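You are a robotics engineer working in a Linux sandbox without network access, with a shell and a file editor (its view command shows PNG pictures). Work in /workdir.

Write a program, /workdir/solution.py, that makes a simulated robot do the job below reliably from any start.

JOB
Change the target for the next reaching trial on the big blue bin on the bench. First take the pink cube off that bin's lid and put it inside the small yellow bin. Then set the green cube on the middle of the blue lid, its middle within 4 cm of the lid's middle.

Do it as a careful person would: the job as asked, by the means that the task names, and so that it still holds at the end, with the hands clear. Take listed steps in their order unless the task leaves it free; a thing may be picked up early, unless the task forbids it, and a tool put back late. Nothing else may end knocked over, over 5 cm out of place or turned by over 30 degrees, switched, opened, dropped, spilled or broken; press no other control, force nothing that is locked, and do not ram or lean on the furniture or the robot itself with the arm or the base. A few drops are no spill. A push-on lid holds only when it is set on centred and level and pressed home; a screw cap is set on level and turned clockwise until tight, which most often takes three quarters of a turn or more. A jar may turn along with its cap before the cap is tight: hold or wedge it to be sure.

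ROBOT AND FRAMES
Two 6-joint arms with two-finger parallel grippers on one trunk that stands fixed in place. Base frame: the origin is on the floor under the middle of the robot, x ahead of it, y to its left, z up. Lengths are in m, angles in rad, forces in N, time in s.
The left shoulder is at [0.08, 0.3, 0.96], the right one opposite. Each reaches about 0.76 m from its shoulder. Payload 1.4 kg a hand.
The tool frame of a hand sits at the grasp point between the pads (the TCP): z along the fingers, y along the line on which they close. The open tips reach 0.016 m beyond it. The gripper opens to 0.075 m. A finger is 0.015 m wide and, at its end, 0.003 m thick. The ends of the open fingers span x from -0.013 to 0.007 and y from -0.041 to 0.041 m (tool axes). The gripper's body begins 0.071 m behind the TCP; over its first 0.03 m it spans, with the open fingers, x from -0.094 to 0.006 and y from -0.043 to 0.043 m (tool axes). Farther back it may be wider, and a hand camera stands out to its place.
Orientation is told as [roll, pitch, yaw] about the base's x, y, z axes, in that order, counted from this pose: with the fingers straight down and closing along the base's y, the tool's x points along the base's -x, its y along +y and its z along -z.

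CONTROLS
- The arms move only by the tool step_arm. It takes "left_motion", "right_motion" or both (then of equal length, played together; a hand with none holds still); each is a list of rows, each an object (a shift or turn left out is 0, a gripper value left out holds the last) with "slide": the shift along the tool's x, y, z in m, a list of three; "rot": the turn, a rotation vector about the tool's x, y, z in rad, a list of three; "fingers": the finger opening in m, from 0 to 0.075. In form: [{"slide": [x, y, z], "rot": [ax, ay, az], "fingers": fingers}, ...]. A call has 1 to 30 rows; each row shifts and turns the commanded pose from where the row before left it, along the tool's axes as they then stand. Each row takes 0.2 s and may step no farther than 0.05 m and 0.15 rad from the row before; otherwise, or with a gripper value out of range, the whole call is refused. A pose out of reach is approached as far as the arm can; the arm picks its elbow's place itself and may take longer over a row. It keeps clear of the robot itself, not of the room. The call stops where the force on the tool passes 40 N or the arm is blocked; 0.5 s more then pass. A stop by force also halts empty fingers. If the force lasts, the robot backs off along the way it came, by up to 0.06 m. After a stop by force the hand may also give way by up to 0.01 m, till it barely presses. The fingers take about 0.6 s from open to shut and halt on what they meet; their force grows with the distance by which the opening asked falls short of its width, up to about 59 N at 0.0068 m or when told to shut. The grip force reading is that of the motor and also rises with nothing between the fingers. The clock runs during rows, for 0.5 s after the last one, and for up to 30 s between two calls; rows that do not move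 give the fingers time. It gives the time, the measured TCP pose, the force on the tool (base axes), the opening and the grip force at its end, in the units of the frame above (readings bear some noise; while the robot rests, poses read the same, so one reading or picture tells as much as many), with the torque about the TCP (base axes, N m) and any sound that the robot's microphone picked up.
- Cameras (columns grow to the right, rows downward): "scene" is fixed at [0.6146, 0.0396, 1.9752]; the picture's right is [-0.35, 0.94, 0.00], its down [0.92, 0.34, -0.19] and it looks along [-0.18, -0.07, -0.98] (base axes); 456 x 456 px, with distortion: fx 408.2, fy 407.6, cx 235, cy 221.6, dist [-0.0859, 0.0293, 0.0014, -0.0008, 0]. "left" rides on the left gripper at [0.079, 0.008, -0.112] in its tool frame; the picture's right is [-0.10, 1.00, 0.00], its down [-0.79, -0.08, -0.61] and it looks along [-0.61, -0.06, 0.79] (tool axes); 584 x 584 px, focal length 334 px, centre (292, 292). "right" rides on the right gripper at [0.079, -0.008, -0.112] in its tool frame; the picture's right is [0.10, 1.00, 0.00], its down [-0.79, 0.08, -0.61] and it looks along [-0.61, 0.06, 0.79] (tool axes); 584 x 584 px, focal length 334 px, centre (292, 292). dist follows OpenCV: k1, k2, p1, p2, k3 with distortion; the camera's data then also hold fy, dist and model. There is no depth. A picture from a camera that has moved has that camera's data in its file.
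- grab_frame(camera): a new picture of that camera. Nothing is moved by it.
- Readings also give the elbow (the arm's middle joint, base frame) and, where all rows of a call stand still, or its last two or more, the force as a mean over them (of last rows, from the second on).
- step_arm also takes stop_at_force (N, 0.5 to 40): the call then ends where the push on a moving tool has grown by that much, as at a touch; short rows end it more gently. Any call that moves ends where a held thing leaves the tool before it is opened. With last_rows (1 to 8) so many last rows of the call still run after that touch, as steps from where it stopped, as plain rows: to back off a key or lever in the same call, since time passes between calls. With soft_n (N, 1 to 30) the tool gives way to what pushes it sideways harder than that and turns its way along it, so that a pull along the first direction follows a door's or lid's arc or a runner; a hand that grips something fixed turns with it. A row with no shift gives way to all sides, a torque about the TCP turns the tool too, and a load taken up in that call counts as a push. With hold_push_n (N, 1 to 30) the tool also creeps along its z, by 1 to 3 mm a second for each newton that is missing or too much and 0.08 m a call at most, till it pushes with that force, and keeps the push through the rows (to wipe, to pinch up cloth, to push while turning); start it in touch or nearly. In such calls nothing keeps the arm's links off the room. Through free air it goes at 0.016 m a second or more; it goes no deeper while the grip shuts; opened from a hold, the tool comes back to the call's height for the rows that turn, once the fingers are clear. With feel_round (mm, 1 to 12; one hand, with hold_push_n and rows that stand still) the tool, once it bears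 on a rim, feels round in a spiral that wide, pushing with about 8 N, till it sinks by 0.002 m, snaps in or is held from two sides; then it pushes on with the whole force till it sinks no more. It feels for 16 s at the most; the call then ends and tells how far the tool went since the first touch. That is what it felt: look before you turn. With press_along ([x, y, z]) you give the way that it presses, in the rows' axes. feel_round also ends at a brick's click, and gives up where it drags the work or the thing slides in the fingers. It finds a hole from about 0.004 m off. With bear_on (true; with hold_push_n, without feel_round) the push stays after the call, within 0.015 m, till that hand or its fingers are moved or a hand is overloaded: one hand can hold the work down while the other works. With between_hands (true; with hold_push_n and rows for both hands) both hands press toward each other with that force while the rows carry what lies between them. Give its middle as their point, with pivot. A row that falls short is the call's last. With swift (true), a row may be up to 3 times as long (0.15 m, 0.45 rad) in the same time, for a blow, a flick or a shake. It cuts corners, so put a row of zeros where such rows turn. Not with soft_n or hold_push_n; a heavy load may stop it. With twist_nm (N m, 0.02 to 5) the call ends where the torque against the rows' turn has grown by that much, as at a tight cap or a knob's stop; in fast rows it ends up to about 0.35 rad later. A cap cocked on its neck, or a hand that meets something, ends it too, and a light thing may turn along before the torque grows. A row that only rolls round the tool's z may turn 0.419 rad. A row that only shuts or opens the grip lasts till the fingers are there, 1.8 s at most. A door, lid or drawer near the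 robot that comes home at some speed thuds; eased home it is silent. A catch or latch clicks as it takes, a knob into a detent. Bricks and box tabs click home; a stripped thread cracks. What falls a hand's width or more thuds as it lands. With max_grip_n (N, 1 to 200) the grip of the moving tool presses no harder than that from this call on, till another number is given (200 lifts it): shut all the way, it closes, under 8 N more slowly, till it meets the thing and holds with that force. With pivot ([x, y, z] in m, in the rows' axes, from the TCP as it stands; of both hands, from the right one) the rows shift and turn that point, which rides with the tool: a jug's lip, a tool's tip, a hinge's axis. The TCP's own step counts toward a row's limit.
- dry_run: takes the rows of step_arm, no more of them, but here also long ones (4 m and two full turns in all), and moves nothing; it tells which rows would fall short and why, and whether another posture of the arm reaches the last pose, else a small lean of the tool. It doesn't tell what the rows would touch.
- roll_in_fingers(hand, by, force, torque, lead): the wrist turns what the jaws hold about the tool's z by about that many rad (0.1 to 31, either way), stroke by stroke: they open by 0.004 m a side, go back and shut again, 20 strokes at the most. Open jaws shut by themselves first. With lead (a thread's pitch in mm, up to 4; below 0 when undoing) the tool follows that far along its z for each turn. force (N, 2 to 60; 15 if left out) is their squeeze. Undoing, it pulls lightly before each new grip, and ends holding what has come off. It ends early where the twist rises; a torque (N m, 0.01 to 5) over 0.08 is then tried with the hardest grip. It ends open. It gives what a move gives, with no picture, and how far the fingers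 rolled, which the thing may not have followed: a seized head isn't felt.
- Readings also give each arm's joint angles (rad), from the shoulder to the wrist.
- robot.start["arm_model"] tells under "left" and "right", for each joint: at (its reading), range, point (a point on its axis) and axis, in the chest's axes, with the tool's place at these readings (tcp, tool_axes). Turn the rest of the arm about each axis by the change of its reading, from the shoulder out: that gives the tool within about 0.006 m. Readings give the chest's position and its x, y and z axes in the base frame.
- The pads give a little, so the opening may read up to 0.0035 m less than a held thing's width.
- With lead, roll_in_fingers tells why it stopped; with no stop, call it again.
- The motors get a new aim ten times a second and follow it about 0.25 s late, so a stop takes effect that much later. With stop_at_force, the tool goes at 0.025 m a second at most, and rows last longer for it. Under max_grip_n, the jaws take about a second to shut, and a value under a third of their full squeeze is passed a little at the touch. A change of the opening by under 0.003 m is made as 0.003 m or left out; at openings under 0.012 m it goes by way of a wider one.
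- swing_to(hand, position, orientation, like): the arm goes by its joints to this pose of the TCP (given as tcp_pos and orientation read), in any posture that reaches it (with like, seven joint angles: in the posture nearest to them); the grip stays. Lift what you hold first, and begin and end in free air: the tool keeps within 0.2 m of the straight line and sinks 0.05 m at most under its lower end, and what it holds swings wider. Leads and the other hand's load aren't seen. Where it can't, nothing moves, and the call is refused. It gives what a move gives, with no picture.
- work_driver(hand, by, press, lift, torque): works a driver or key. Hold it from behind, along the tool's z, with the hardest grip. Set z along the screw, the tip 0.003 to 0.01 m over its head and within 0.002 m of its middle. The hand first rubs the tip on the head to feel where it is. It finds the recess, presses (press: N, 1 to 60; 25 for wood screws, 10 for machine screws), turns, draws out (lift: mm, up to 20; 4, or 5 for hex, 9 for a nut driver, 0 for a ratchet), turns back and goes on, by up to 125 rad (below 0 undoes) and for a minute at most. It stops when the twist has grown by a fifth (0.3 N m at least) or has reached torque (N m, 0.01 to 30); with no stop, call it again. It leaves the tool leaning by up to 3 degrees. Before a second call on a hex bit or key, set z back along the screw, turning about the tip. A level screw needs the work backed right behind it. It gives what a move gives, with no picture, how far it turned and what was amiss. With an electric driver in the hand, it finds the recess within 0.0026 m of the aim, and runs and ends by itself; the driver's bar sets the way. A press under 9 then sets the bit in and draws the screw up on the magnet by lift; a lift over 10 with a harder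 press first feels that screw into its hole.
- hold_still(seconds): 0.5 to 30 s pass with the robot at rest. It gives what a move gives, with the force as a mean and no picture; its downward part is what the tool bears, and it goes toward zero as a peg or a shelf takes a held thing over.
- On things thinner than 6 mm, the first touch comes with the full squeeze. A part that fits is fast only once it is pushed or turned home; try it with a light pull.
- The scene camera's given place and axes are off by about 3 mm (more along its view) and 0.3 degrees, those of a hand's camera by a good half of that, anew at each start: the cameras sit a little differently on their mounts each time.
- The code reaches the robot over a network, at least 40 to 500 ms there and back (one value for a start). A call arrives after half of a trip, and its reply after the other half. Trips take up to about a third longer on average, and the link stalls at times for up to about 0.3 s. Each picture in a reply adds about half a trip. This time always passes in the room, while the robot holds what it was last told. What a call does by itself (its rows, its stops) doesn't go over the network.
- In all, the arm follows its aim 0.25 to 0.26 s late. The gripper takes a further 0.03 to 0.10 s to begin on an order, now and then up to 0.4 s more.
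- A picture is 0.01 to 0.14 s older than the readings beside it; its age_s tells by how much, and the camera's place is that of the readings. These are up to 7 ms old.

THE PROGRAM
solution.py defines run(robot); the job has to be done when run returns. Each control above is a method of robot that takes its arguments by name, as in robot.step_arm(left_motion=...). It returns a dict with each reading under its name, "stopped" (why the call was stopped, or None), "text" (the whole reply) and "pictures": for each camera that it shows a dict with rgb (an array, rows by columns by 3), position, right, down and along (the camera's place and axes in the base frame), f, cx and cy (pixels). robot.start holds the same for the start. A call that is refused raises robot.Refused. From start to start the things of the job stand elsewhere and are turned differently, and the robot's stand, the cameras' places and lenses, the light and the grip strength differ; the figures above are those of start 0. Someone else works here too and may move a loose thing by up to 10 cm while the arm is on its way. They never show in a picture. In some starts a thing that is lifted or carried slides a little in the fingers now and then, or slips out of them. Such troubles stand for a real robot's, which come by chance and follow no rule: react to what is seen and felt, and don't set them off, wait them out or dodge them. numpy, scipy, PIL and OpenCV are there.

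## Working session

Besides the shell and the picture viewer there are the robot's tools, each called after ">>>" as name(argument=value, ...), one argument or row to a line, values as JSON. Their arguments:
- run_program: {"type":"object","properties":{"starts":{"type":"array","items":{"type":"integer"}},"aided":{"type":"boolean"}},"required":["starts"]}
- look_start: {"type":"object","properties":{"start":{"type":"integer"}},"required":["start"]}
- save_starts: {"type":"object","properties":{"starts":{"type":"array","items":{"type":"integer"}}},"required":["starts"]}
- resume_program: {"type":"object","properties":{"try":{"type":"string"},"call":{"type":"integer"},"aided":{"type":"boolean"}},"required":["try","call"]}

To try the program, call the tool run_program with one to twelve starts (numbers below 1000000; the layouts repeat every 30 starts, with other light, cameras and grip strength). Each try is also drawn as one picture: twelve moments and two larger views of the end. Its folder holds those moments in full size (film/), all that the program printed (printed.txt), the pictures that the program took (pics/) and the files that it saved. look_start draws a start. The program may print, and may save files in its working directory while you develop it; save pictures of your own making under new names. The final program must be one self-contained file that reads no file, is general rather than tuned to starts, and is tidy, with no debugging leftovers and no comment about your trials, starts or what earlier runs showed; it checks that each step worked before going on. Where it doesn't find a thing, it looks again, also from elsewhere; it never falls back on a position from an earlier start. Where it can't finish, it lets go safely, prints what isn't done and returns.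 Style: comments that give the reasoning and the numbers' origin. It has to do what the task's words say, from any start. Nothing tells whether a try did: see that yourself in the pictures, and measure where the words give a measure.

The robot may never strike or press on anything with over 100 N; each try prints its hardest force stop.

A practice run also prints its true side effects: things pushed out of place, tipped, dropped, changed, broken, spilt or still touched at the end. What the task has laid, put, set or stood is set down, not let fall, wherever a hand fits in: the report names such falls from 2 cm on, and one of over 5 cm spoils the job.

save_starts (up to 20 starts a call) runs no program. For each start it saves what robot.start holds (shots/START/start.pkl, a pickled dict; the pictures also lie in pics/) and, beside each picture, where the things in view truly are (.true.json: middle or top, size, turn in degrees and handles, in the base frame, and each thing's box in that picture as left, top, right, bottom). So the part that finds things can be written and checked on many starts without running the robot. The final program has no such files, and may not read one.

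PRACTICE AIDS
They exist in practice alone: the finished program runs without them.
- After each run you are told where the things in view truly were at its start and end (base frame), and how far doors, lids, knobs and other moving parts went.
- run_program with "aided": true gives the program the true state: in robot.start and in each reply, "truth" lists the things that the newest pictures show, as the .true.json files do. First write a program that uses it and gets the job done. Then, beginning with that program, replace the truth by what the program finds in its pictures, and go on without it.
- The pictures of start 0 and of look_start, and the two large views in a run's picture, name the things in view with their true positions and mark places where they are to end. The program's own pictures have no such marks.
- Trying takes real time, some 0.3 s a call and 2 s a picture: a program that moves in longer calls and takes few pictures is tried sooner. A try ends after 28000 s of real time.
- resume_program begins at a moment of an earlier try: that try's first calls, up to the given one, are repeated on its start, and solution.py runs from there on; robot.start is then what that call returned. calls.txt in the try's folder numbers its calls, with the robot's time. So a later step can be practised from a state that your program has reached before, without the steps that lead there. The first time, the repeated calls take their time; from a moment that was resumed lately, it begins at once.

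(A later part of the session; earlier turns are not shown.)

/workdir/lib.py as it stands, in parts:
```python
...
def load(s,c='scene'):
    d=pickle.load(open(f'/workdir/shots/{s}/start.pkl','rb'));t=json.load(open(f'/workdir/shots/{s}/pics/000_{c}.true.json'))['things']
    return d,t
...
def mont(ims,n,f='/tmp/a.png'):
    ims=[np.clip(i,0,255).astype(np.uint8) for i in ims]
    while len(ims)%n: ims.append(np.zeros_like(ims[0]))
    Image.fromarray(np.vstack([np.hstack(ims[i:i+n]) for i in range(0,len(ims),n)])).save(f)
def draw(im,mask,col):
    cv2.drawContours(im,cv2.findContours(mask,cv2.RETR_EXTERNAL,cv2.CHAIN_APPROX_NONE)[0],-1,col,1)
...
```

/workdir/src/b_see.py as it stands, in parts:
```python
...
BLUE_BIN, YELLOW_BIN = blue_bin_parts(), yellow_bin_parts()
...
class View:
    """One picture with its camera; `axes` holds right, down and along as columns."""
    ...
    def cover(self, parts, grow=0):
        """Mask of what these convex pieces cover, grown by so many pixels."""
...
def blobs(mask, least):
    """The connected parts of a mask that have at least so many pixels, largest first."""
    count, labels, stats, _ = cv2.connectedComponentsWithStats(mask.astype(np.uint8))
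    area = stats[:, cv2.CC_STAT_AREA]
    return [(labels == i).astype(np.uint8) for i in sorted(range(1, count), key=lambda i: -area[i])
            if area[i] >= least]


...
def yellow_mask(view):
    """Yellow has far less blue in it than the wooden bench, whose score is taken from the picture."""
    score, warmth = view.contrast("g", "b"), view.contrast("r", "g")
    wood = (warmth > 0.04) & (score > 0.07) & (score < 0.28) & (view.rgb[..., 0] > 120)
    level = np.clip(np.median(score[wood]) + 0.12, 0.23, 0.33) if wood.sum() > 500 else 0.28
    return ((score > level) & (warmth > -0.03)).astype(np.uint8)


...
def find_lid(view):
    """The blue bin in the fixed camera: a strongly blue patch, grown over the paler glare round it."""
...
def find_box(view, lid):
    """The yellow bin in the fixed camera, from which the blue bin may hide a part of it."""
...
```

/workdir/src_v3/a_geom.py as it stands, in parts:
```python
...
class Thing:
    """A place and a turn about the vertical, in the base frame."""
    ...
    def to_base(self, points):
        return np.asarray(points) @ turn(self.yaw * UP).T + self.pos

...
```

>>> run_program(
  starts=[144439,275828,877583,252101,263005,6502,13467,414800,426646,329070,330314,571777],
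)

```text
start 144439: the program ran to its end; ended at 150 s after 66 calls; force stops 0; side effects: none; picture: runs/031_start144439/film.png
truly, at the start (base frame, m): cube middle [0.55, -0.08, 1.054], turned 0.0 degrees; cube bin middle [0.547, 0.183, 0.822], turned 78.0 degrees; cube middle [0.52, -0.3, 1.054], turned 0.0 degrees; rover bin lid panel top [0.61, -0.242, 1.035], turned 0.0 degrees; cube middle [0.495, 0.225, 0.779], turned -171.0 degrees; cube middle [0.482, 0.166, 0.779], turned 178.0 degrees; cube middle [0.541, 0.154, 0.779], turned 156.0 degrees; rover bin lid middle [0.61, -0.25, 1.049], turned 0.0 degrees
truly, at the end (base frame, m): cube middle [0.61, 0.165, 0.779], turned 87.0 degrees; cube bin middle [0.547, 0.183, 0.822], turned 78.0 degrees; cube middle [0.608, -0.258, 1.05], turned 14.0 degrees; rover bin lid panel top [0.61, -0.242, 1.035], turned 0.0 degrees; rover bin lid middle [0.61, -0.25, 1.049], turned 0.0 degrees
Done: the pink cube is in the yellow bin and the green one on the middle of the lid.

start 275828: the program ran to its end; ended at 149 s after 57 calls; force stops 0; side effects: none; picture: runs/031_start275828/film.png
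truly, at the start (base frame, m): cube middle [0.6, -0.03, 1.054], turned 0.0 degrees; cube bin middle [0.591, 0.293, 0.822], turned 108.0 degrees; cube middle [0.57, -0.25, 1.054], turned 0.0 degrees; rover bin lid panel top [0.66, -0.192, 1.035], turned 0.0 degrees; cube middle [0.525, 0.303, 0.779], turned -141.0 degrees; cube middle [0.543, 0.246, 0.779], turned -152.0 degrees; cube middle [0.6, 0.264, 0.779], turned -174.0 degrees; rover bin middle [0.66, -0.2, 0.91], turned 0.0 degrees; rover bin lid middle [0.66, -0.2, 1.049], turned 0.0 degrees
truly, at the end (base frame, m): cube middle [0.652, 0.301, 0.779], turned 2.0 degrees; cube bin middle [0.591, 0.293, 0.822], turned 108.0 degrees; cube middle [0.657, -0.211, 1.05], turned 26.0 degrees; rover bin lid panel top [0.66, -0.192, 1.035], turned 0.0 degrees
Done: the pink cube is in the yellow bin and the green one on the middle of the lid.

start 877583: the program ran to its end; ended at 166 s after 66 calls; force stops 0; side effects: none; picture: runs/031_start877583/film.png
truly, at the start (base frame, m): cube middle [0.5, -0.03, 1.054], turned 0.0 degrees; cube bin middle [0.488, 0.245, 0.822], turned 89.0 degrees; cube middle [0.47, -0.25, 1.054], turned 0.0 degrees; rover bin lid panel top [0.56, -0.192, 1.035], turned 0.0 degrees; cube middle [0.428, 0.276, 0.779], turned -160.0 degrees; cube middle [0.428, 0.216, 0.779], turned -171.0 degrees; cube middle [0.488, 0.215, 0.779], turned 167.0 degrees; rover bin lid middle [0.56, -0.2, 1.049], turned 0.0 degrees; rover bin middle [0.56, -0.2, 0.91], turned 0.0 degrees
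truly, at the end (base frame, m): cube middle [0.537, 0.241, 0.779], turned 92.0 degrees; cube bin middle [0.488, 0.245, 0.822], turned 89.0 degrees; cube middle [0.56, -0.202, 1.05], turned 11.0 degrees; rover bin lid panel top [0.56, -0.192, 1.035], turned 0.0 degrees; rover bin lid middle [0.56, -0.2, 1.049], turned 0.0 degrees; cube middle [0.428, 0.276, 0.779], turned -160.0 degrees; rover bin middle [0.56, -0.2, 0.91], turned 0.0 degrees; cube middle [0.428, 0.216, 0.779], turned -171.0 degrees
Done: the pink cube is in the yellow bin and the green one on the middle of the lid.

start 252101: the program ran to its end; ended at 144 s after 52 calls; force stops 0; side effects: none; picture: runs/031_start252101/film.png
truly, at the start (base frame, m): cube middle [0.55, 0.02, 1.054], turned 0.0 degrees; cube bin middle [0.546, 0.287, 0.822], turned 73.0 degrees; cube middle [0.52, -0.2, 1.054], turned 0.0 degrees; rover bin lid panel top [0.61, -0.142, 1.035], turned 0.0 degrees; cube middle [0.48, 0.275, 0.779], turned 173.0 degrees; cube middle [0.497, 0.333, 0.779], turned -176.0 degrees; cube middle [0.537, 0.258, 0.779], turned 151.0 degrees
truly, at the end (base frame, m): cube middle [0.603, 0.269, 0.779], turned -27.0 degrees; cube bin middle [0.546, 0.287, 0.822], turned 73.0 degrees; cube middle [0.605, -0.153, 1.05], turned 15.0 degrees; rover bin lid panel top [0.61, -0.142, 1.035], turned 0.0 degrees; cube middle [0.497, 0.333, 0.779], turned -176.0 degrees; cube middle [0.48, 0.275, 0.779], turned 173.0 degrees
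Done: the pink cube is in the yellow bin and the green one on the middle of the lid.

start 263005: the program ran to its end; ended at 162 s after 62 calls; force stops 0; side effects: none; picture: runs/031_start263005/film.png
truly, at the start (base frame, m): cube middle [0.6, -0.08, 1.054], turned 0.0 degrees; cube bin middle [0.592, 0.262, 0.822], turned 104.0 degrees; cube middle [0.57, -0.3, 1.054], turned 0.0 degrees; rover bin lid panel top [0.66, -0.242, 1.035], turned 0.0 degrees; cube middle [0.527, 0.277, 0.779], turned -145.0 degrees; cube middle [0.541, 0.218, 0.779], turned -156.0 degrees; cube middle [0.599, 0.233, 0.779], turned -178.0 degrees; rover bin middle [0.66, -0.25, 0.91], turned 0.0 degrees; rover bin lid middle [0.66, -0.25, 1.049], turned 0.0 degrees
truly, at the end (base frame, m): cube middle [0.645, 0.276, 0.779], turned 1.0 degrees; cube bin middle [0.592, 0.262, 0.822], turned 104.0 degrees; cube middle [0.658, -0.253, 1.05], turned 18.0 degrees; rover bin lid panel top [0.66, -0.242, 1.035], turned 0.0 degrees; rover bin lid middle [0.66, -0.25, 1.049], turned 0.0 degrees
Done: the pink cube is in the yellow bin and the green one on the middle of the lid.

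start 6502: the program ran to its end; ended at 146 s after 62 calls; force stops 0; side effects: none; picture: runs/031_start6502/film.png
truly, at the start (base frame, m): cube middle [0.5, -0.03, 1.054], turned 0.0 degrees; cube bin middle [0.512, 0.243, 0.822], turned 95.0 degrees; cube middle [0.47, -0.25, 1.054], turned 0.0 degrees; rover bin lid panel top [0.56, -0.192, 1.035], turned 0.0 degrees; cube middle [0.449, 0.267, 0.779], turned -154.0 degrees; cube middle [0.455, 0.207, 0.779], turned -165.0 degrees; cube middle [0.515, 0.213, 0.779], turned 173.0 degrees; rover bin lid middle [0.56, -0.2, 1.049], turned 0.0 degrees; rover bin middle [0.56, -0.2, 0.91], turned 0.0 degrees
truly, at the end (base frame, m): cube middle [0.576, 0.247, 0.779], turned 86.0 degrees; cube bin middle [0.512, 0.243, 0.822], turned 95.0 degrees; cube middle [0.557, -0.21, 1.05], turned 15.0 degrees; rover bin lid panel top [0.56, -0.192, 1.035], turned 0.0 degrees; rover bin lid middle [0.56, -0.2, 1.049], turned 0.0 degrees; cube middle [0.449, 0.267, 0.779], turned -154.0 degrees; rover bin middle [0.56, -0.2, 0.91], turned 0.0 degrees
Done: the pink cube is in the yellow bin and the green one on the middle of the lid.

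start 13467: the program ran to its end; ended at 150 s after 57 calls; force stops 0; side effects: none; picture: runs/031_start13467/film.png
truly, at the start (base frame, m): cube middle [0.6, -0.03, 1.054], turned 0.0 degrees; cube bin middle [0.601, 0.285, 0.822], turned 110.0 degrees; cube middle [0.57, -0.25, 1.054], turned 0.0 degrees; rover bin lid panel top [0.66, -0.192, 1.035], turned 0.0 degrees; cube middle [0.555, 0.237, 0.779], turned -150.0 degrees; cube middle [0.611, 0.257, 0.779], turned -172.0 degrees; rover bin middle [0.66, -0.2, 0.91], turned 0.0 degrees; rover bin lid middle [0.66, -0.2, 1.049], turned 0.0 degrees
truly, at the end (base frame, m): cube middle [0.66, 0.303, 0.779], turned 11.0 degrees; cube bin middle [0.601, 0.285, 0.822], turned 110.0 degrees; cube middle [0.649, -0.207, 1.05], turned 25.0 degrees; rover bin lid panel top [0.66, -0.192, 1.035], turned 0.0 degrees
Done: the pink cube is in the yellow bin and the green one on the middle of the lid.

start 414800: the program ran to its end; ended at 181 s after 66 calls; force stops 0; side effects: none; picture: runs/031_start414800/film.png
truly, at the start (base frame, m): cube middle [0.5, -0.03, 1.054], turned 0.0 degrees; cube bin middle [0.507, 0.304, 0.822], turned 98.0 degrees; cube middle [0.47, -0.25, 1.054], turned 0.0 degrees; rover bin lid panel top [0.56, -0.192, 1.035], turned 0.0 degrees; cube middle [0.444, 0.326, 0.779], turned -151.0 degrees; cube middle [0.452, 0.266, 0.779], turned -162.0 degrees; cube middle [0.511, 0.274, 0.779], turned 176.0 degrees; rover bin lid middle [0.56, -0.2, 1.049], turned 0.0 degrees; rover bin middle [0.56, -0.2, 0.91], turned 0.0 degrees
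truly, at the end (base frame, m): cube middle [0.569, 0.309, 0.779], turned 92.0 degrees; cube bin middle [0.507, 0.304, 0.822], turned 98.0 degrees; cube middle [0.559, -0.201, 1.05], turned 3.0 degrees; rover bin lid panel top [0.56, -0.192, 1.035], turned 0.0 degrees; rover bin lid middle [0.56, -0.2, 1.049], turned 0.0 degrees; cube middle [0.444, 0.326, 0.779], turned -151.0 degrees; cube middle [0.452, 0.266, 0.779], turned -162.0 degrees; rover bin middle [0.56, -0.2, 0.91], turned 0.0 degrees; cube middle [0.511, 0.274, 0.779], turned 176.0 degrees
Done: the pink cube is in the yellow bin and the green one on the middle of the lid.

start 426646: the program ran to its end; ended at 178 s after 62 calls; force stops 0; side effects: none; picture: runs/031_start426646/film.png
truly, at the start (base frame, m): cube middle [0.6, -0.03, 1.054], turned 0.0 degrees; cube bin middle [0.604, 0.243, 0.822], turned 84.0 degrees; cube middle [0.57, -0.25, 1.054], turned 0.0 degrees; rover bin lid panel top [0.66, -0.192, 1.035], turned 0.0 degrees; cube middle [0.548, 0.279, 0.779], turned -165.0 degrees; cube middle [0.541, 0.22, 0.779], turned -176.0 degrees; cube middle [0.601, 0.213, 0.779], turned 162.0 degrees; rover bin middle [0.66, -0.2, 0.91], turned 0.0 degrees; rover bin lid middle [0.66, -0.2, 1.049], turned 0.0 degrees
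truly, at the end (base frame, m): cube middle [0.661, 0.226, 0.779], turned -25.0 degrees; cube bin middle [0.604, 0.243, 0.822], turned 84.0 degrees; cube middle [0.661, -0.21, 1.05], turned 26.0 degrees; rover bin lid panel top [0.66, -0.192, 1.035], turned 0.0 degrees
Done: the pink cube is in the yellow bin and the green one on the middle of the lid.

start 329070: the program ran to its end; ended at 147 s after 61 calls; force stops 0; side effects: none; picture: runs/031_start329070/film.png
truly, at the start (base frame, m): cube middle [0.55, -0.08, 1.054], turned 0.0 degrees; cube bin middle [0.543, 0.224, 0.822], turned 77.0 degrees; cube middle [0.52, -0.3, 1.054], turned 0.0 degrees; rover bin lid panel top [0.61, -0.242, 1.035], turned 0.0 degrees; cube middle [0.491, 0.266, 0.779], turned -172.0 degrees; cube middle [0.478, 0.208, 0.779], turned 177.0 degrees; cube middle [0.537, 0.195, 0.779], turned 155.0 degrees; rover bin lid middle [0.61, -0.25, 1.049], turned 0.0 degrees; rover bin middle [0.61, -0.25, 0.91], turned 0.0 degrees
truly, at the end (base frame, m): cube middle [0.606, 0.212, 0.779], turned 69.0 degrees; cube bin middle [0.543, 0.224, 0.822], turned 77.0 degrees; cube middle [0.61, -0.253, 1.05], turned 5.0 degrees; rover bin lid panel top [0.61, -0.242, 1.035], turned 0.0 degrees; rover bin lid middle [0.61, -0.25, 1.049], turned 0.0 degrees; cube middle [0.491, 0.266, 0.779], turned -172.0 degrees; rover bin middle [0.61, -0.25, 0.91], turned 0.0 degrees
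Done: the pink cube is in the yellow bin and the green one on the middle of the lid.

start 330314: the program ran to its end; ended at 185 s after 61 calls; force stops 0; side effects: none; picture: runs/031_start330314/film.png
truly, at the start (base frame, m): cube middle [0.6, -0.03, 1.054], turned 0.0 degrees; cube bin middle [0.591, 0.294, 0.822], turned 88.0 degrees; cube middle [0.57, -0.25, 1.054], turned 0.0 degrees; rover bin lid panel top [0.66, -0.192, 1.035], turned 0.0 degrees; cube middle [0.53, 0.266, 0.779], turned -172.0 degrees; cube middle [0.532, 0.326, 0.779], turned -161.0 degrees; cube middle [0.59, 0.264, 0.779], turned 166.0 degrees; rover bin middle [0.66, -0.2, 0.91], turned 0.0 degrees; rover bin lid middle [0.66, -0.2, 1.049], turned 0.0 degrees
truly, at the end (base frame, m): cube middle [0.642, 0.297, 0.779], turned 77.0 degrees; cube bin middle [0.591, 0.294, 0.822], turned 88.0 degrees; cube middle [0.658, -0.198, 1.05], turned 24.0 degrees; rover bin lid panel top [0.66, -0.192, 1.035], turned 0.0 degrees; cube middle [0.532, 0.326, 0.779], turned -161.0 degrees
Done: the pink cube is in the yellow bin and the green one on the middle of the lid.

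start 571777: the program ran to its end; ended at 160 s after 58 calls; force stops 0; side effects: none; picture: runs/031_start571777/film.png
truly, at the start (base frame, m): cube middle [0.6, -0.03, 1.054], turned 0.0 degrees; cube bin middle [0.588, 0.302, 0.822], turned 107.0 degrees; cube middle [0.57, -0.25, 1.054], turned 0.0 degrees; rover bin lid panel top [0.66, -0.192, 1.035], turned 0.0 degrees; cube middle [0.522, 0.313, 0.779], turned -142.0 degrees; cube middle [0.54, 0.255, 0.779], turned -153.0 degrees; cube middle [0.597, 0.273, 0.779], turned -175.0 degrees; rover bin middle [0.66, -0.2, 0.91], turned 0.0 degrees; rover bin lid middle [0.66, -0.2, 1.049], turned 0.0 degrees
truly, at the end (base frame, m): cube middle [0.648, 0.318, 0.779], turned 6.0 degrees; cube bin middle [0.588, 0.302, 0.822], turned 107.0 degrees; cube middle [0.655, -0.203, 1.05], turned 24.0 degrees; rover bin lid panel top [0.66, -0.192, 1.035], turned 0.0 degrees; cube middle [0.522, 0.313, 0.779], turned -142.0 degrees
Done: the pink cube is in the yellow bin and the green one on the middle of the lid.
```

>>> run_program(
  starts=[619651,394025,405603,360171,390078,756435,590436,45418,713117],
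)

```text
start 619651: the program ran to its end; ended at 152 s after 56 calls; force stops 0; side effects: none; picture: runs/032_start619651/film.png
truly, at the start (base frame, m): cube middle [0.6, -0.03, 1.054], turned 0.0 degrees; cube bin middle [0.597, 0.317, 0.822], turned 113.0 degrees; cube middle [0.57, -0.25, 1.054], turned 0.0 degrees; rover bin lid panel top [0.66, -0.192, 1.035], turned 0.0 degrees; cube middle [0.53, 0.321, 0.779], turned -136.0 degrees; cube middle [0.554, 0.266, 0.779], turned -147.0 degrees; cube middle [0.609, 0.289, 0.779], turned -169.0 degrees; rover bin middle [0.66, -0.2, 0.91], turned 0.0 degrees; rover bin lid middle [0.66, -0.2, 1.049], turned 0.0 degrees
truly, at the end (base frame, m): cube middle [0.656, 0.341, 0.779], turned 10.0 degrees; cube bin middle [0.597, 0.317, 0.822], turned 113.0 degrees; cube middle [0.652, -0.21, 1.05], turned 24.0 degrees; rover bin lid panel top [0.66, -0.192, 1.035], turned 0.0 degrees; cube middle [0.53, 0.321, 0.779], turned -136.0 degrees
Done: the pink cube is in the yellow bin and the green one on the middle of the lid.

start 394025: the program ran to its end; ended at 152 s after 65 calls; force stops 0; side effects: none; picture: runs/032_start394025/film.png
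truly, at the start (base frame, m): cube middle [0.55, -0.03, 1.054], turned 0.0 degrees; cube bin middle [0.531, 0.312, 0.822], turned 101.0 degrees; cube middle [0.52, -0.25, 1.054], turned 0.0 degrees; rover bin lid panel top [0.61, -0.192, 1.035], turned 0.0 degrees; cube middle [0.466, 0.33, 0.779], turned -148.0 degrees; cube middle [0.478, 0.271, 0.779], turned -159.0 degrees; cube middle [0.537, 0.283, 0.779], turned 179.0 degrees
truly, at the end (base frame, m): cube middle [0.594, 0.323, 0.779], turned 103.0 degrees; cube bin middle [0.531, 0.312, 0.822], turned 101.0 degrees; cube middle [0.605, -0.208, 1.05], turned 15.0 degrees; rover bin lid panel top [0.61, -0.192, 1.035], turned 0.0 degrees; cube middle [0.466, 0.33, 0.779], turned -148.0 degrees; cube middle [0.478, 0.271, 0.779], turned -159.0 degrees; rover bin lid middle [0.61, -0.2, 1.049], turned 0.0 degrees
Done: the pink cube is in the yellow bin and the green one on the middle of the lid.

start 405603: the program ran to its end; ended at 151 s after 60 calls; force stops 0; side effects: none; picture: runs/032_start405603/film.png
truly, at the start (base frame, m): cube middle [0.55, -0.03, 1.054], turned 0.0 degrees; cube bin middle [0.548, 0.303, 0.822], turned 112.0 degrees; cube middle [0.52, -0.25, 1.054], turned 0.0 degrees; rover bin lid panel top [0.61, -0.192, 1.035], turned 0.0 degrees; cube middle [0.481, 0.309, 0.779], turned -137.0 degrees; cube middle [0.503, 0.253, 0.779], turned -148.0 degrees; cube middle [0.559, 0.275, 0.779], turned -170.0 degrees
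truly, at the end (base frame, m): cube middle [0.603, 0.328, 0.779], turned 119.0 degrees; cube bin middle [0.548, 0.303, 0.822], turned 112.0 degrees; cube middle [0.612, -0.202, 1.05], turned 10.0 degrees; rover bin lid panel top [0.61, -0.192, 1.035], turned 0.0 degrees; cube middle [0.481, 0.309, 0.779], turned -137.0 degrees; rover bin lid middle [0.61, -0.2, 1.049], turned 0.0 degrees
Done: the pink cube is in the yellow bin and the green one on the middle of the lid.

start 360171: the program ran to its end; ended at 107 s after 41 calls; force stops 0; side effects: none; picture: runs/032_start360171/film.png
truly, at the start (base frame, m): cube middle [0.55, 0.02, 1.054], turned 0.0 degrees; cube bin middle [0.552, 0.284, 0.822], turned 84.0 degrees; cube middle [0.52, -0.2, 1.054], turned 0.0 degrees; rover bin lid panel top [0.61, -0.142, 1.035], turned 0.0 degrees; cube middle [0.489, 0.26, 0.779], turned -176.0 degrees; cube middle [0.495, 0.32, 0.779], turned -165.0 degrees; cube middle [0.549, 0.254, 0.779], turned 162.0 degrees
truly, at the end (base frame, m): cube middle [0.603, 0.269, 0.779], turned -25.0 degrees; cube bin middle [0.552, 0.284, 0.822], turned 84.0 degrees; cube middle [0.6, -0.158, 1.05], turned 7.0 degrees; rover bin lid panel top [0.61, -0.142, 1.035], turned 0.0 degrees; cube middle [0.495, 0.32, 0.779], turned -165.0 degrees
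Done: the pink cube is in the yellow bin and the green one on the middle of the lid.

start 390078: the program ran to its end; ended at 164 s after 64 calls; force stops 0; side effects: none; picture: runs/032_start390078/film.png
truly, at the start (base frame, m): cube middle [0.55, -0.08, 1.054], turned 0.0 degrees; cube bin middle [0.537, 0.251, 0.822], turned 102.0 degrees; cube middle [0.52, -0.3, 1.054], turned 0.0 degrees; rover bin lid panel top [0.61, -0.242, 1.035], turned 0.0 degrees; cube middle [0.472, 0.268, 0.779], turned -147.0 degrees; cube middle [0.484, 0.209, 0.779], turned -158.0 degrees; cube middle [0.543, 0.222, 0.779], turned 180.0 degrees; rover bin lid middle [0.61, -0.25, 1.049], turned 0.0 degrees; rover bin middle [0.61, -0.25, 0.91], turned 0.0 degrees
truly, at the end (base frame, m): cube middle [0.602, 0.262, 0.779], turned 95.0 degrees; cube bin middle [0.537, 0.251, 0.822], turned 102.0 degrees; cube middle [0.606, -0.258, 1.05], turned 11.0 degrees; rover bin lid panel top [0.61, -0.242, 1.035], turned 0.0 degrees; rover bin lid middle [0.61, -0.25, 1.049], turned 0.0 degrees; cube middle [0.472, 0.268, 0.779], turned -147.0 degrees; rover bin middle [0.61, -0.25, 0.91], turned 0.0 degrees
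Done: the pink cube is in the yellow bin and the green one on the middle of the lid.

start 756435: the program ran to its end; ended at 178 s after 79 calls; force stops 0; side effects: none; picture: runs/032_start756435/film.png
truly, at the start (base frame, m): cube middle [0.55, -0.03, 1.054], turned 0.0 degrees; cube bin middle [0.564, 0.209, 0.822], turned 92.0 degrees; cube middle [0.52, -0.25, 1.054], turned 0.0 degrees; rover bin lid panel top [0.61, -0.192, 1.035], turned 0.0 degrees; cube middle [0.503, 0.237, 0.779], turned -157.0 degrees; cube middle [0.505, 0.177, 0.779], turned -168.0 degrees; cube middle [0.565, 0.179, 0.779], turned 170.0 degrees
truly, at the end (base frame, m): cube middle [0.629, 0.21, 0.779], turned 86.0 degrees; cube bin middle [0.564, 0.209, 0.822], turned 92.0 degrees; cube middle [0.608, -0.208, 1.05], turned 10.0 degrees; rover bin lid panel top [0.61, -0.192, 1.035], turned 0.0 degrees; rover bin lid middle [0.61, -0.2, 1.049], turned 0.0 degrees
Done: the pink cube is in the yellow bin and the green one on the middle of the lid.

start 590436: the program ran to its end; ended at 166 s after 60 calls; force stops 0; side effects: none; picture: runs/032_start590436/film.png
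truly, at the start (base frame, m): cube middle [0.6, -0.03, 1.054], turned 0.0 degrees; cube bin middle [0.602, 0.239, 0.822], turned 87.0 degrees; cube middle [0.57, -0.25, 1.054], turned 0.0 degrees; rover bin lid panel top [0.66, -0.192, 1.035], turned 0.0 degrees; cube middle [0.544, 0.272, 0.779], turned -162.0 degrees; cube middle [0.54, 0.212, 0.779], turned -173.0 degrees; cube middle [0.6, 0.209, 0.779], turned 165.0 degrees; rover bin middle [0.66, -0.2, 0.91], turned 0.0 degrees; rover bin lid middle [0.66, -0.2, 1.049], turned 0.0 degrees
truly, at the end (base frame, m): cube middle [0.667, 0.24, 0.779], turned -13.0 degrees; cube bin middle [0.602, 0.239, 0.822], turned 87.0 degrees; cube middle [0.651, -0.205, 1.05], turned 16.0 degrees; rover bin lid panel top [0.66, -0.192, 1.035], turned 0.0 degrees
Done: the pink cube is in the yellow bin and the green one on the middle of the lid.

start 45418: the program ran to its end; ended at 158 s after 63 calls; force stops 0; side effects: none; picture: runs/032_start45418/film.png
truly, at the start (base frame, m): cube middle [0.55, -0.03, 1.054], turned 0.0 degrees; cube bin middle [0.528, 0.276, 0.822], turned 117.0 degrees; cube middle [0.52, -0.25, 1.054], turned 0.0 degrees; rover bin lid panel top [0.61, -0.192, 1.035], turned 0.0 degrees; cube middle [0.461, 0.275, 0.779], turned -132.0 degrees; cube middle [0.488, 0.222, 0.779], turned -143.0 degrees; cube middle [0.542, 0.249, 0.779], turned -165.0 degrees
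truly, at the end (base frame, m): cube middle [0.584, 0.305, 0.779], turned 120.0 degrees; cube bin middle [0.528, 0.276, 0.822], turned 117.0 degrees; cube middle [0.609, -0.202, 1.05], turned 8.0 degrees; rover bin lid panel top [0.61, -0.192, 1.035], turned 0.0 degrees; cube middle [0.461, 0.275, 0.779], turned -132.0 degrees; rover bin lid middle [0.61, -0.2, 1.049], turned 0.0 degrees
Done: the pink cube is in the yellow bin and the green one on the middle of the lid.

start 713117: the program ran to its end; ended at 182 s after 67 calls; force stops 0; side effects: none; picture: runs/032_start713117/film.png
truly, at the start (base frame, m): cube middle [0.55, -0.08, 1.054], turned 0.0 degrees; cube bin middle [0.543, 0.289, 0.822], turned 80.0 degrees; cube middle [0.52, -0.3, 1.054], turned 0.0 degrees; rover bin lid panel top [0.61, -0.242, 1.035], turned 0.0 degrees; cube middle [0.479, 0.27, 0.779], turned -180.0 degrees; cube middle [0.489, 0.329, 0.779], turned -169.0 degrees; cube middle [0.538, 0.259, 0.779], turned 158.0 degrees; rover bin lid middle [0.61, -0.25, 1.049], turned 0.0 degrees
truly, at the end (base frame, m): cube middle [0.606, 0.28, 0.779], turned 71.0 degrees; cube bin middle [0.543, 0.289, 0.822], turned 80.0 degrees; cube middle [0.599, -0.259, 1.05], turned 10.0 degrees; rover bin lid panel top [0.61, -0.242, 1.035], turned 0.0 degrees; rover bin lid middle [0.61, -0.25, 1.049], turned 0.0 degrees; cube middle [0.489, 0.329, 0.779], turned -169.0 degrees; cube middle [0.479, 0.27, 0.779], turned -180.0 degrees; rover bin middle [0.61, -0.25, 0.91], turned 0.0 degrees
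Done: the pink cube is in the yellow bin and the green one on the middle of the lid.
```

>>> run_program(
  starts=[818742,329304,289469,521679,131050,655442,595483,9656,667324,237002],
)

```text
start 818742: the program ran to its end; ended at 106 s after 44 calls; force stops 0; side effects: none; picture: runs/033_start818742/film.png
truly, at the start (base frame, m): cube middle [0.55, 0.02, 1.054], turned 0.0 degrees; cube bin middle [0.533, 0.367, 0.822], turned 95.0 degrees; cube middle [0.52, -0.2, 1.054], turned 0.0 degrees; rover bin lid panel top [0.61, -0.142, 1.035], turned 0.0 degrees; cube middle [0.47, 0.391, 0.779], turned -154.0 degrees; cube middle [0.536, 0.337, 0.779], turned 173.0 degrees
truly, at the end (base frame, m): cube middle [0.596, 0.381, 0.779], turned 28.0 degrees; cube bin middle [0.533, 0.367, 0.822], turned 96.0 degrees; cube middle [0.608, -0.151, 1.05], turned 29.0 degrees; rover bin lid panel top [0.61, -0.142, 1.035], turned 0.0 degrees; cube middle [0.47, 0.391, 0.779], turned -153.0 degrees; cube middle [0.536, 0.337, 0.779], turned 174.0 degrees
Done: the pink cube is in the yellow bin and the green one on the middle of the lid.

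start 329304: the program ran to its end; ended at 163 s after 61 calls; force stops 0; side effects: none; picture: runs/033_start329304/film.png
truly, at the start (base frame, m): cube middle [0.55, -0.03, 1.054], turned 0.0 degrees; cube bin middle [0.525, 0.341, 0.822], turned 125.0 degrees; cube middle [0.52, -0.25, 1.054], turned 0.0 degrees; rover bin lid panel top [0.61, -0.192, 1.035], turned 0.0 degrees; cube middle [0.459, 0.332, 0.779], turned -124.0 degrees; cube middle [0.493, 0.282, 0.779], turned -135.0 degrees; cube middle [0.542, 0.316, 0.779], turned -157.0 degrees
truly, at the end (base frame, m): cube middle [0.577, 0.376, 0.779], turned 113.0 degrees; cube bin middle [0.525, 0.341, 0.822], turned 125.0 degrees; cube middle [0.607, -0.207, 1.05], turned 9.0 degrees; rover bin lid panel top [0.61, -0.192, 1.035], turned 0.0 degrees; cube middle [0.459, 0.332, 0.779], turned -124.0 degrees; rover bin lid middle [0.61, -0.2, 1.049], turned 0.0 degrees; cube middle [0.493, 0.282, 0.779], turned -135.0 degrees
Done: the pink cube is in the yellow bin and the green one on the middle of the lid.

start 289469: the program ran to its end; ended at 116 s after 42 calls; force stops 0; side effects: none; picture: runs/033_start289469/film.png
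truly, at the start (base frame, m): cube middle [0.55, 0.02, 1.054], turned 0.0 degrees; cube bin middle [0.538, 0.342, 0.822], turned 87.0 degrees; cube middle [0.52, -0.2, 1.054], turned 0.0 degrees; rover bin lid panel top [0.61, -0.142, 1.035], turned 0.0 degrees; cube middle [0.477, 0.315, 0.779], turned -173.0 degrees; cube middle [0.479, 0.375, 0.779], turned -162.0 degrees; cube middle [0.537, 0.312, 0.779], turned 165.0 degrees
truly, at the end (base frame, m): cube middle [0.599, 0.344, 0.779], turned -9.0 degrees; cube bin middle [0.538, 0.342, 0.822], turned 87.0 degrees; cube middle [0.607, -0.155, 1.05], turned 24.0 degrees; rover bin lid panel top [0.61, -0.142, 1.035], turned 0.0 degrees; cube middle [0.479, 0.375, 0.779], turned -162.0 degrees; cube middle [0.477, 0.315, 0.779], turned -173.0 degrees; cube middle [0.537, 0.312, 0.779], turned 165.0 degrees
Done: the pink cube is in the yellow bin and the green one on the middle of the lid.

start 521679: the program ran to its end; ended at 174 s after 63 calls; force stops 0; side effects: none; picture: runs/033_start521679/film.png
truly, at the start (base frame, m): cube middle [0.55, -0.08, 1.054], turned 0.0 degrees; cube bin middle [0.545, 0.331, 0.822], turned 109.0 degrees; cube middle [0.52, -0.3, 1.054], turned 0.0 degrees; rover bin lid panel top [0.61, -0.242, 1.035], turned 0.0 degrees; cube middle [0.478, 0.339, 0.779], turned -140.0 degrees; cube middle [0.498, 0.283, 0.779], turned -151.0 degrees; cube middle [0.555, 0.303, 0.779], turned -173.0 degrees; rover bin lid middle [0.61, -0.25, 1.049], turned 0.0 degrees
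truly, at the end (base frame, m): cube middle [0.603, 0.353, 0.779], turned 110.0 degrees; cube bin middle [0.545, 0.331, 0.822], turned 110.0 degrees; cube middle [0.611, -0.257, 1.05], turned 16.0 degrees; rover bin lid panel top [0.61, -0.242, 1.035], turned 0.0 degrees; rover bin lid middle [0.61, -0.25, 1.049], turned 0.0 degrees; cube middle [0.478, 0.339, 0.779], turned -139.0 degrees; cube middle [0.498, 0.283, 0.779], turned -150.0 degrees
Done: the pink cube is in the yellow bin and the green one on the middle of the lid.

start 131050: the program ran to its end; ended at 151 s after 61 calls; force stops 0; side effects: none; picture: runs/033_start131050/film.png
truly, at the start (base frame, m): cube middle [0.55, -0.03, 1.054], turned 0.0 degrees; cube bin middle [0.54, 0.352, 0.822], turned 101.0 degrees; cube middle [0.52, -0.25, 1.054], turned 0.0 degrees; rover bin lid panel top [0.61, -0.192, 1.035], turned 0.0 degrees; cube middle [0.487, 0.311, 0.779], turned -159.0 degrees; cube middle [0.475, 0.369, 0.779], turned -148.0 degrees; cube middle [0.546, 0.323, 0.779], turned 179.0 degrees
truly, at the end (base frame, m): cube middle [0.606, 0.367, 0.779], turned 95.0 degrees; cube bin middle [0.54, 0.352, 0.822], turned 102.0 degrees; cube middle [0.612, -0.2, 1.05], turned 15.0 degrees; rover bin lid panel top [0.61, -0.192, 1.035], turned 0.0 degrees; cube middle [0.475, 0.369, 0.779], turned -147.0 degrees; rover bin lid middle [0.61, -0.2, 1.049], turned 0.0 degrees; cube middle [0.487, 0.311, 0.779], turned -158.0 degrees
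Done: the pink cube is in the yellow bin and the green one on the middle of the lid.

start 655442: the program ran to its end; ended at 174 s after 63 calls; force stops 0; side effects: none; picture: runs/033_start655442/film.png
truly, at the start (base frame, m): cube middle [0.5, -0.08, 1.054], turned 0.0 degrees; cube bin middle [0.481, 0.26, 0.822], turned 113.0 degrees; cube middle [0.47, -0.3, 1.054], turned 0.0 degrees; rover bin lid panel top [0.56, -0.242, 1.035], turned 0.0 degrees; cube middle [0.414, 0.264, 0.779], turned -136.0 degrees; cube middle [0.438, 0.209, 0.779], turned -147.0 degrees; cube middle [0.493, 0.232, 0.779], turned -169.0 degrees; rover bin lid middle [0.56, -0.25, 1.049], turned 0.0 degrees; rover bin middle [0.56, -0.25, 0.91], turned 0.0 degrees
truly, at the end (base frame, m): cube middle [0.542, 0.287, 0.779], turned 105.0 degrees; cube bin middle [0.481, 0.26, 0.822], turned 114.0 degrees; cube middle [0.559, -0.251, 1.05], turned 5.0 degrees; rover bin lid panel top [0.56, -0.242, 1.035], turned 0.0 degrees; rover bin lid middle [0.56, -0.25, 1.049], turned 0.0 degrees; cube middle [0.414, 0.264, 0.779], turned -135.0 degrees; rover bin middle [0.56, -0.25, 0.91], turned 0.0 degrees; cube middle [0.438, 0.209, 0.779], turned -146.0 degrees
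Done: the pink cube is in the yellow bin and the green one on the middle of the lid.

start 595483: the program ran to its end; ended at 168 s after 58 calls; force stops 0; side effects: none; picture: runs/033_start595483/film.png
truly, at the start (base frame, m): cube middle [0.6, -0.03, 1.054], turned 0.0 degrees; cube bin middle [0.592, 0.29, 0.822], turned 117.0 degrees; cube middle [0.57, -0.25, 1.054], turned 0.0 degrees; rover bin lid panel top [0.66, -0.192, 1.035], turned 0.0 degrees; cube middle [0.525, 0.289, 0.779], turned -132.0 degrees; cube middle [0.553, 0.236, 0.779], turned -143.0 degrees; cube middle [0.606, 0.263, 0.779], turned -165.0 degrees; rover bin middle [0.66, -0.2, 0.91], turned 0.0 degrees; rover bin lid middle [0.66, -0.2, 1.049], turned 0.0 degrees
truly, at the end (base frame, m): cube middle [0.642, 0.315, 0.779], turned 16.0 degrees; cube bin middle [0.592, 0.29, 0.822], turned 117.0 degrees; cube middle [0.652, -0.208, 1.05], turned 25.0 degrees; rover bin lid panel top [0.66, -0.192, 1.035], turned 0.0 degrees; cube middle [0.525, 0.289, 0.779], turned -132.0 degrees
Done: the pink cube is in the yellow bin and the green one on the middle of the lid.

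start 9656: the program ran to its end; ended at 156 s after 61 calls; force stops 0; side effects: none; picture: runs/033_start9656/film.png
truly, at the start (base frame, m): cube middle [0.55, -0.03, 1.054], turned 0.0 degrees; cube bin middle [0.538, 0.355, 0.822], turned 87.0 degrees; cube middle [0.52, -0.25, 1.054], turned 0.0 degrees; rover bin lid panel top [0.61, -0.192, 1.035], turned 0.0 degrees; cube middle [0.477, 0.328, 0.779], turned -173.0 degrees; cube middle [0.479, 0.388, 0.779], turned -162.0 degrees; cube middle [0.537, 0.325, 0.779], turned 165.0 degrees
truly, at the end (base frame, m): cube middle [0.596, 0.351, 0.779], turned 78.0 degrees; cube bin middle [0.538, 0.355, 0.822], turned 87.0 degrees; cube middle [0.602, -0.207, 1.05], turned 6.0 degrees; rover bin lid panel top [0.61, -0.192, 1.035], turned 0.0 degrees; cube middle [0.479, 0.388, 0.779], turned -162.0 degrees; cube middle [0.477, 0.328, 0.779], turned -173.0 degrees; rover bin lid middle [0.61, -0.2, 1.049], turned 0.0 degrees
Done: the pink cube is in the yellow bin and the green one on the middle of the lid.

start 667324: the program ran to its end; ended at 110 s after 45 calls; force stops 0; side effects: none; picture: runs/033_start667324/film.png
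truly, at the start (base frame, m): cube middle [0.5, 0.02, 1.054], turned 0.0 degrees; cube bin middle [0.485, 0.331, 0.822], turned 98.0 degrees; cube middle [0.47, -0.2, 1.054], turned 0.0 degrees; rover bin lid panel top [0.56, -0.142, 1.035], turned 0.0 degrees; cube middle [0.43, 0.293, 0.779], turned -162.0 degrees; cube middle [0.421, 0.352, 0.779], turned -151.0 degrees; cube middle [0.489, 0.301, 0.779], turned 176.0 degrees; rover bin lid middle [0.56, -0.15, 1.049], turned 0.0 degrees
truly, at the end (base frame, m): cube middle [0.548, 0.343, 0.779], turned -1.0 degrees; cube bin middle [0.485, 0.331, 0.822], turned 98.0 degrees; cube middle [0.558, -0.148, 1.05], turned 29.0 degrees; rover bin lid panel top [0.56, -0.142, 1.035], turned 0.0 degrees; cube middle [0.421, 0.352, 0.779], turned -151.0 degrees; cube middle [0.43, 0.293, 0.779], turned -162.0 degrees; cube middle [0.489, 0.301, 0.779], turned 176.0 degrees; rover bin lid middle [0.56, -0.15, 1.049], turned 0.0 degrees
Done: the pink cube is in the yellow bin and the green one on the middle of the lid.

start 237002: the program ran to its end; ended at 157 s after 69 calls; force stops 0; side effects: none; picture: runs/033_start237002/film.png
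truly, at the start (base frame, m): cube middle [0.5, -0.08, 1.054], turned 0.0 degrees; cube bin middle [0.481, 0.26, 0.822], turned 113.0 degrees; cube middle [0.47, -0.3, 1.054], turned 0.0 degrees; rover bin lid panel top [0.56, -0.242, 1.035], turned 0.0 degrees; cube middle [0.414, 0.264, 0.779], turned -136.0 degrees; cube middle [0.438, 0.209, 0.779], turned -147.0 degrees; cube middle [0.493, 0.232, 0.779], turned -169.0 degrees; rover bin lid middle [0.56, -0.25, 1.049], turned 0.0 degrees; rover bin middle [0.56, -0.25, 0.91], turned 0.0 degrees
truly, at the end (base frame, m): cube middle [0.541, 0.287, 0.779], turned 104.0 degrees; cube bin middle [0.481, 0.26, 0.822], turned 113.0 degrees; cube middle [0.556, -0.256, 1.05], turned 24.0 degrees; rover bin lid panel top [0.56, -0.242, 1.035], turned 0.0 degrees; rover bin lid middle [0.56, -0.25, 1.049], turned 0.0 degrees; rover bin middle [0.56, -0.25, 0.91], turned 0.0 degrees; cube middle [0.414, 0.264, 0.779], turned -136.0 degrees; cube middle [0.438, 0.209, 0.779], turned -147.0 degrees
Done: the pink cube is in the yellow bin and the green one on the middle of the lid.
```

```bash
cd /workdir && cmp solution.py solution_clean_v4.py && cat runs/03[123]_*/printed.txt | sort | uniq -c; python - <<'EOF'
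import numpy as np
G=[(.608,-.258,.61,-.25),(.657,-.211,.66,-.2),(.56,-.202,.56,-.2),(.605,-.153,.61,-.15),(.658,-.253,.66,-.25),(.557,-.21,.56,-.2),(.649,-.207,.66,-.2),(.559,-.201,.56,-.2),(.661,-.21,.66,-.2),(.61,-.253,.61,-.25),(.658,-.198,.66,-.2),(.655,-.203,.66,-.2),
(.652,-.21,.66,-.2),(.605,-.208,.61,-.2),(.612,-.202,.61,-.2),(.6,-.158,.61,-.15),(.606,-.258,.61,-.25),(.608,-.208,.61,-.2),(.651,-.205,.66,-.2),(.609,-.202,.61,-.2),(.599,-.259,.61,-.25),
(.608,-.151,.61,-.15),(.607,-.207,.61,-.2),(.607,-.155,.61,-.15),(.611,-.257,.61,-.25),(.612,-.2,.61,-.2),(.559,-.251,.56,-.25),(.652,-.208,.66,-.2),(.602,-.207,.61,-.2),(.558,-.148,.56,-.15),(.556,-.256,.56,-.25)]
G=np.array(G);d=G[:,:2]-G[:,2:]
print(len(G),'from lid middle max',np.hypot(*d.T).max(),'from marked goal max',np.hypot(d[:,0],d[:,1]-.008).max())
EOF
cut -c1-150 runs/032_start756435/calls.txt | head -120
```

```text
     31 Done: the pink cube is in the yellow bin and the green one on the middle of the lid.
31 from lid middle max 0.014212670403551907 from marked goal max 0.0202484567313166
1 4.7 s step_arm
2 8.4 s step_arm
3 8.6 s grab_frame
4 9.3 s grab_frame
5 10.0 s grab_frame
6 14.8 s step_arm
7 15.0 s grab_frame
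8 22.4 s step_arm
9 23.9 s step_arm
10 30.5 s step_arm
11 30.8 s grab_frame
12 33.6 s step_arm
13 35.3 s step_arm
14 35.5 s grab_frame
15 38.4 s step_arm
16 38.6 s grab_frame
17 42.8 s step_arm
18 45.3 s step_arm
19 48.8 s step_arm
20 49.0 s grab_frame
21 52.1 s step_arm
22 52.3 s grab_frame
23 54.5 s step_arm
24 54.6 s grab_frame
25 56.8 s step_arm
26 58.3 s step_arm
27 60.6 s step_arm
28 67.9 s step_arm
29 68.8 s step_arm
30 69.0 s grab_frame
31 69.7 s grab_frame
32 70.3 s grab_frame
33 75.4 s step_arm
34 82.8 s step_arm
35 83.0 s grab_frame
36 85.6 s step_arm
37 85.8 s grab_frame
38 88.5 s step_arm
39 88.7 s grab_frame
40 92.8 s step_arm
41 95.3 s step_arm
42 100.5 s step_arm
43 100.7 s grab_frame
44 105.9 s step_arm
45 106.1 s grab_frame
46 109.5 s step_arm
47 109.7 s grab_frame
48 114.9 s step_arm
49 115.1 s grab_frame
50 117.4 s step_arm
51 119.0 s step_arm
52 120.9 s step_arm
53 124.8 s step_arm
54 131.1 s step_arm
55 131.3 s grab_frame
56 132.2 s grab_frame
57 133.2 s grab_frame
58 136.6 s step_arm
59 141.6 s step_arm
60 141.8 s grab_frame
61 144.8 s step_arm
62 145.1 s grab_frame
63 147.8 s step_arm
64 149.3 s step_arm
65 150.8 s step_arm
66 151.0 s grab_frame
67 155.2 s step_arm
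68 157.8 s step_arm
69 161.1 s step_arm
70 161.2 s grab_frame
71 163.8 s step_arm
72 164.0 s grab_frame
73 166.4 s step_arm
74 167.9 s step_arm
75 170.4 s step_arm
76 176.1 s step_arm
77 176.4 s grab_frame
78 177.2 s grab_frame
79 178.0 s grab_frame
```

View /workdir/runs/033_start131050/film.png

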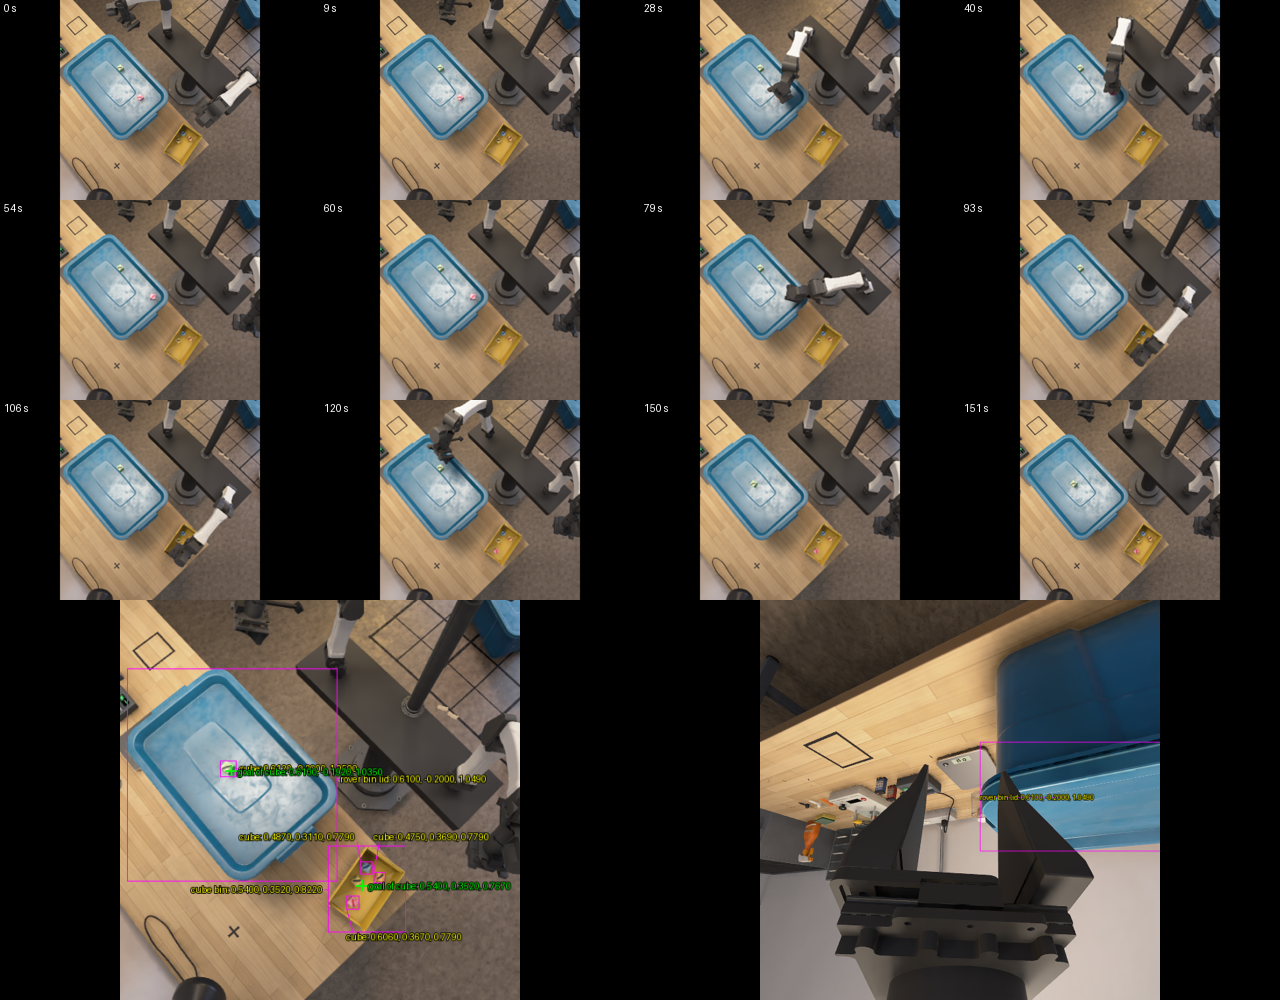

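```bash
cd /workdir && ls runs/032_start756435/pics | grep png | tr '\n' ' '; python - <<'EOF'
from PIL import Image
import glob
f=sorted(glob.glob('/workdir/runs/032_start756435/pics/*.png'))
sc=[x for x in f if 'scene' in x]; lf=[x for x in f if 'left' in x]
ims=[Image.open(x).convert('RGB').resize((456,456)) for x in (sc[1],lf[1],sc[-1])]
o=Image.new('RGB',(456*3,456));[o.paste(i,(456*k,0)) for k,i in enumerate(ims)];o.save('/tmp/a.png')
EOF
```

```text
000_left.png 000_right.png 000_scene.png 004_scene.png 005_scene.png 006_scene.png 008_left.png 014_right.png 017_right.png 020_right.png 025_right.png 028_right.png 030_right.png 038_scene.png 039_scene.png 040_scene.png 045_left.png 047_left.png 050_left.png 056_left.png 059_left.png 061_left.png 064_left.png 072_scene.png 073_scene.png 074_scene.png 078_right.png 080_right.png 085_right.png 090_right.png 092_right.png 099_scene.png 100_scene.png 101_scene.png 
```

View /tmp/a.png

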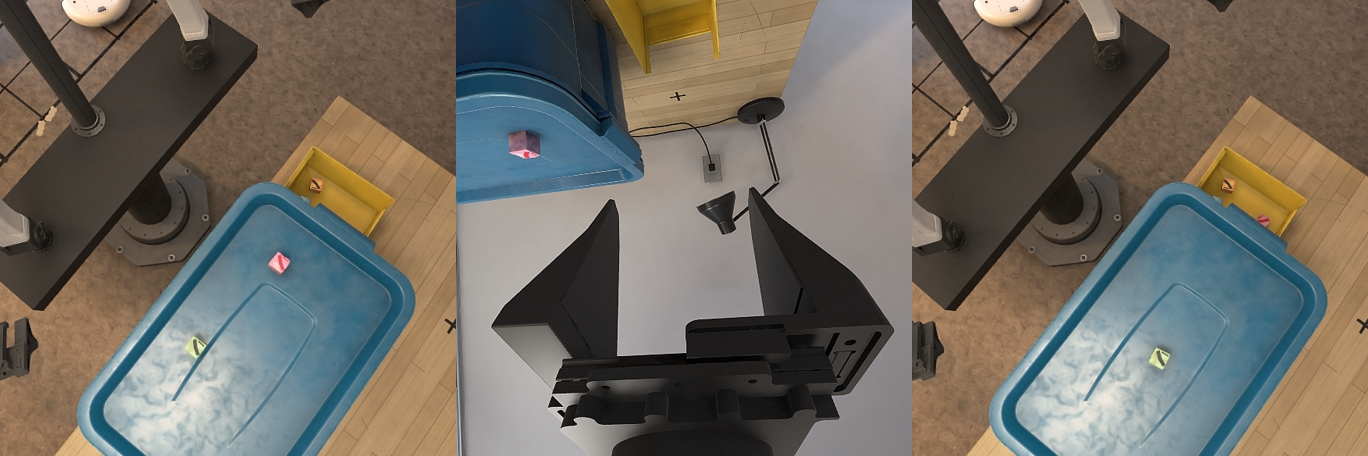

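```bash
cd /workdir && cat > t71.py <<'EOF'
from lib import *
def pic(p):
    d=json.load(open(p+'.json'));d['rgb']=np.asarray(Image.open(p+'.png').convert('RGB'));return d
p=pic('runs/032_start756435/pics/004_scene');print({k:v for k,v in p.items() if k!='rgb'})
v=View(p);lid=find_lid(v);print(lid and (lid.pos*1000,np.degrees(lid.yaw)));print(find_box(v,lid))
m=yellow_mask(v);print([b.sum() for b in blobs(m,100)])
im=np.ascontiguousarray(p['rgb'].copy());draw(im,m,(255,0,0))
box=Thing(np.array([.564,.209,0]),np.radians(2))
im2=np.ascontiguousarray(p['rgb'].copy());draw(im2,v.cover([box.to_base(x) for x in YELLOW_BIN]),(0,255,0));draw(im2,v.hidden,(255,0,255))
mont([cv2.resize(i[110:290,250:430],None,fx=3,fy=3,interpolation=cv2.INTER_NEAREST) for i in(im,im2)],2)
EOF
python t71.py
```

```text
{'position': [0.5581, -0.1816, 1.9688], 'right': [0.7921, 0.6104, 0.0], 'down': [0.5955, -0.7728, -0.2197], 'along': [-0.1341, 0.174, -0.9756], 'f': 480.9, 'cx': 235.0, 'cy': 221.6, 'fy': 480.2, 'dist': [-0.0859, 0.0293, 0.0014, -0.0008, 0], 'model': 'radial', 'age_s': 0.099}
(array([ 609.6, -203.8,    0. ]), np.float64(-179.73905860267166))
None
[np.uint64(4542)]
```

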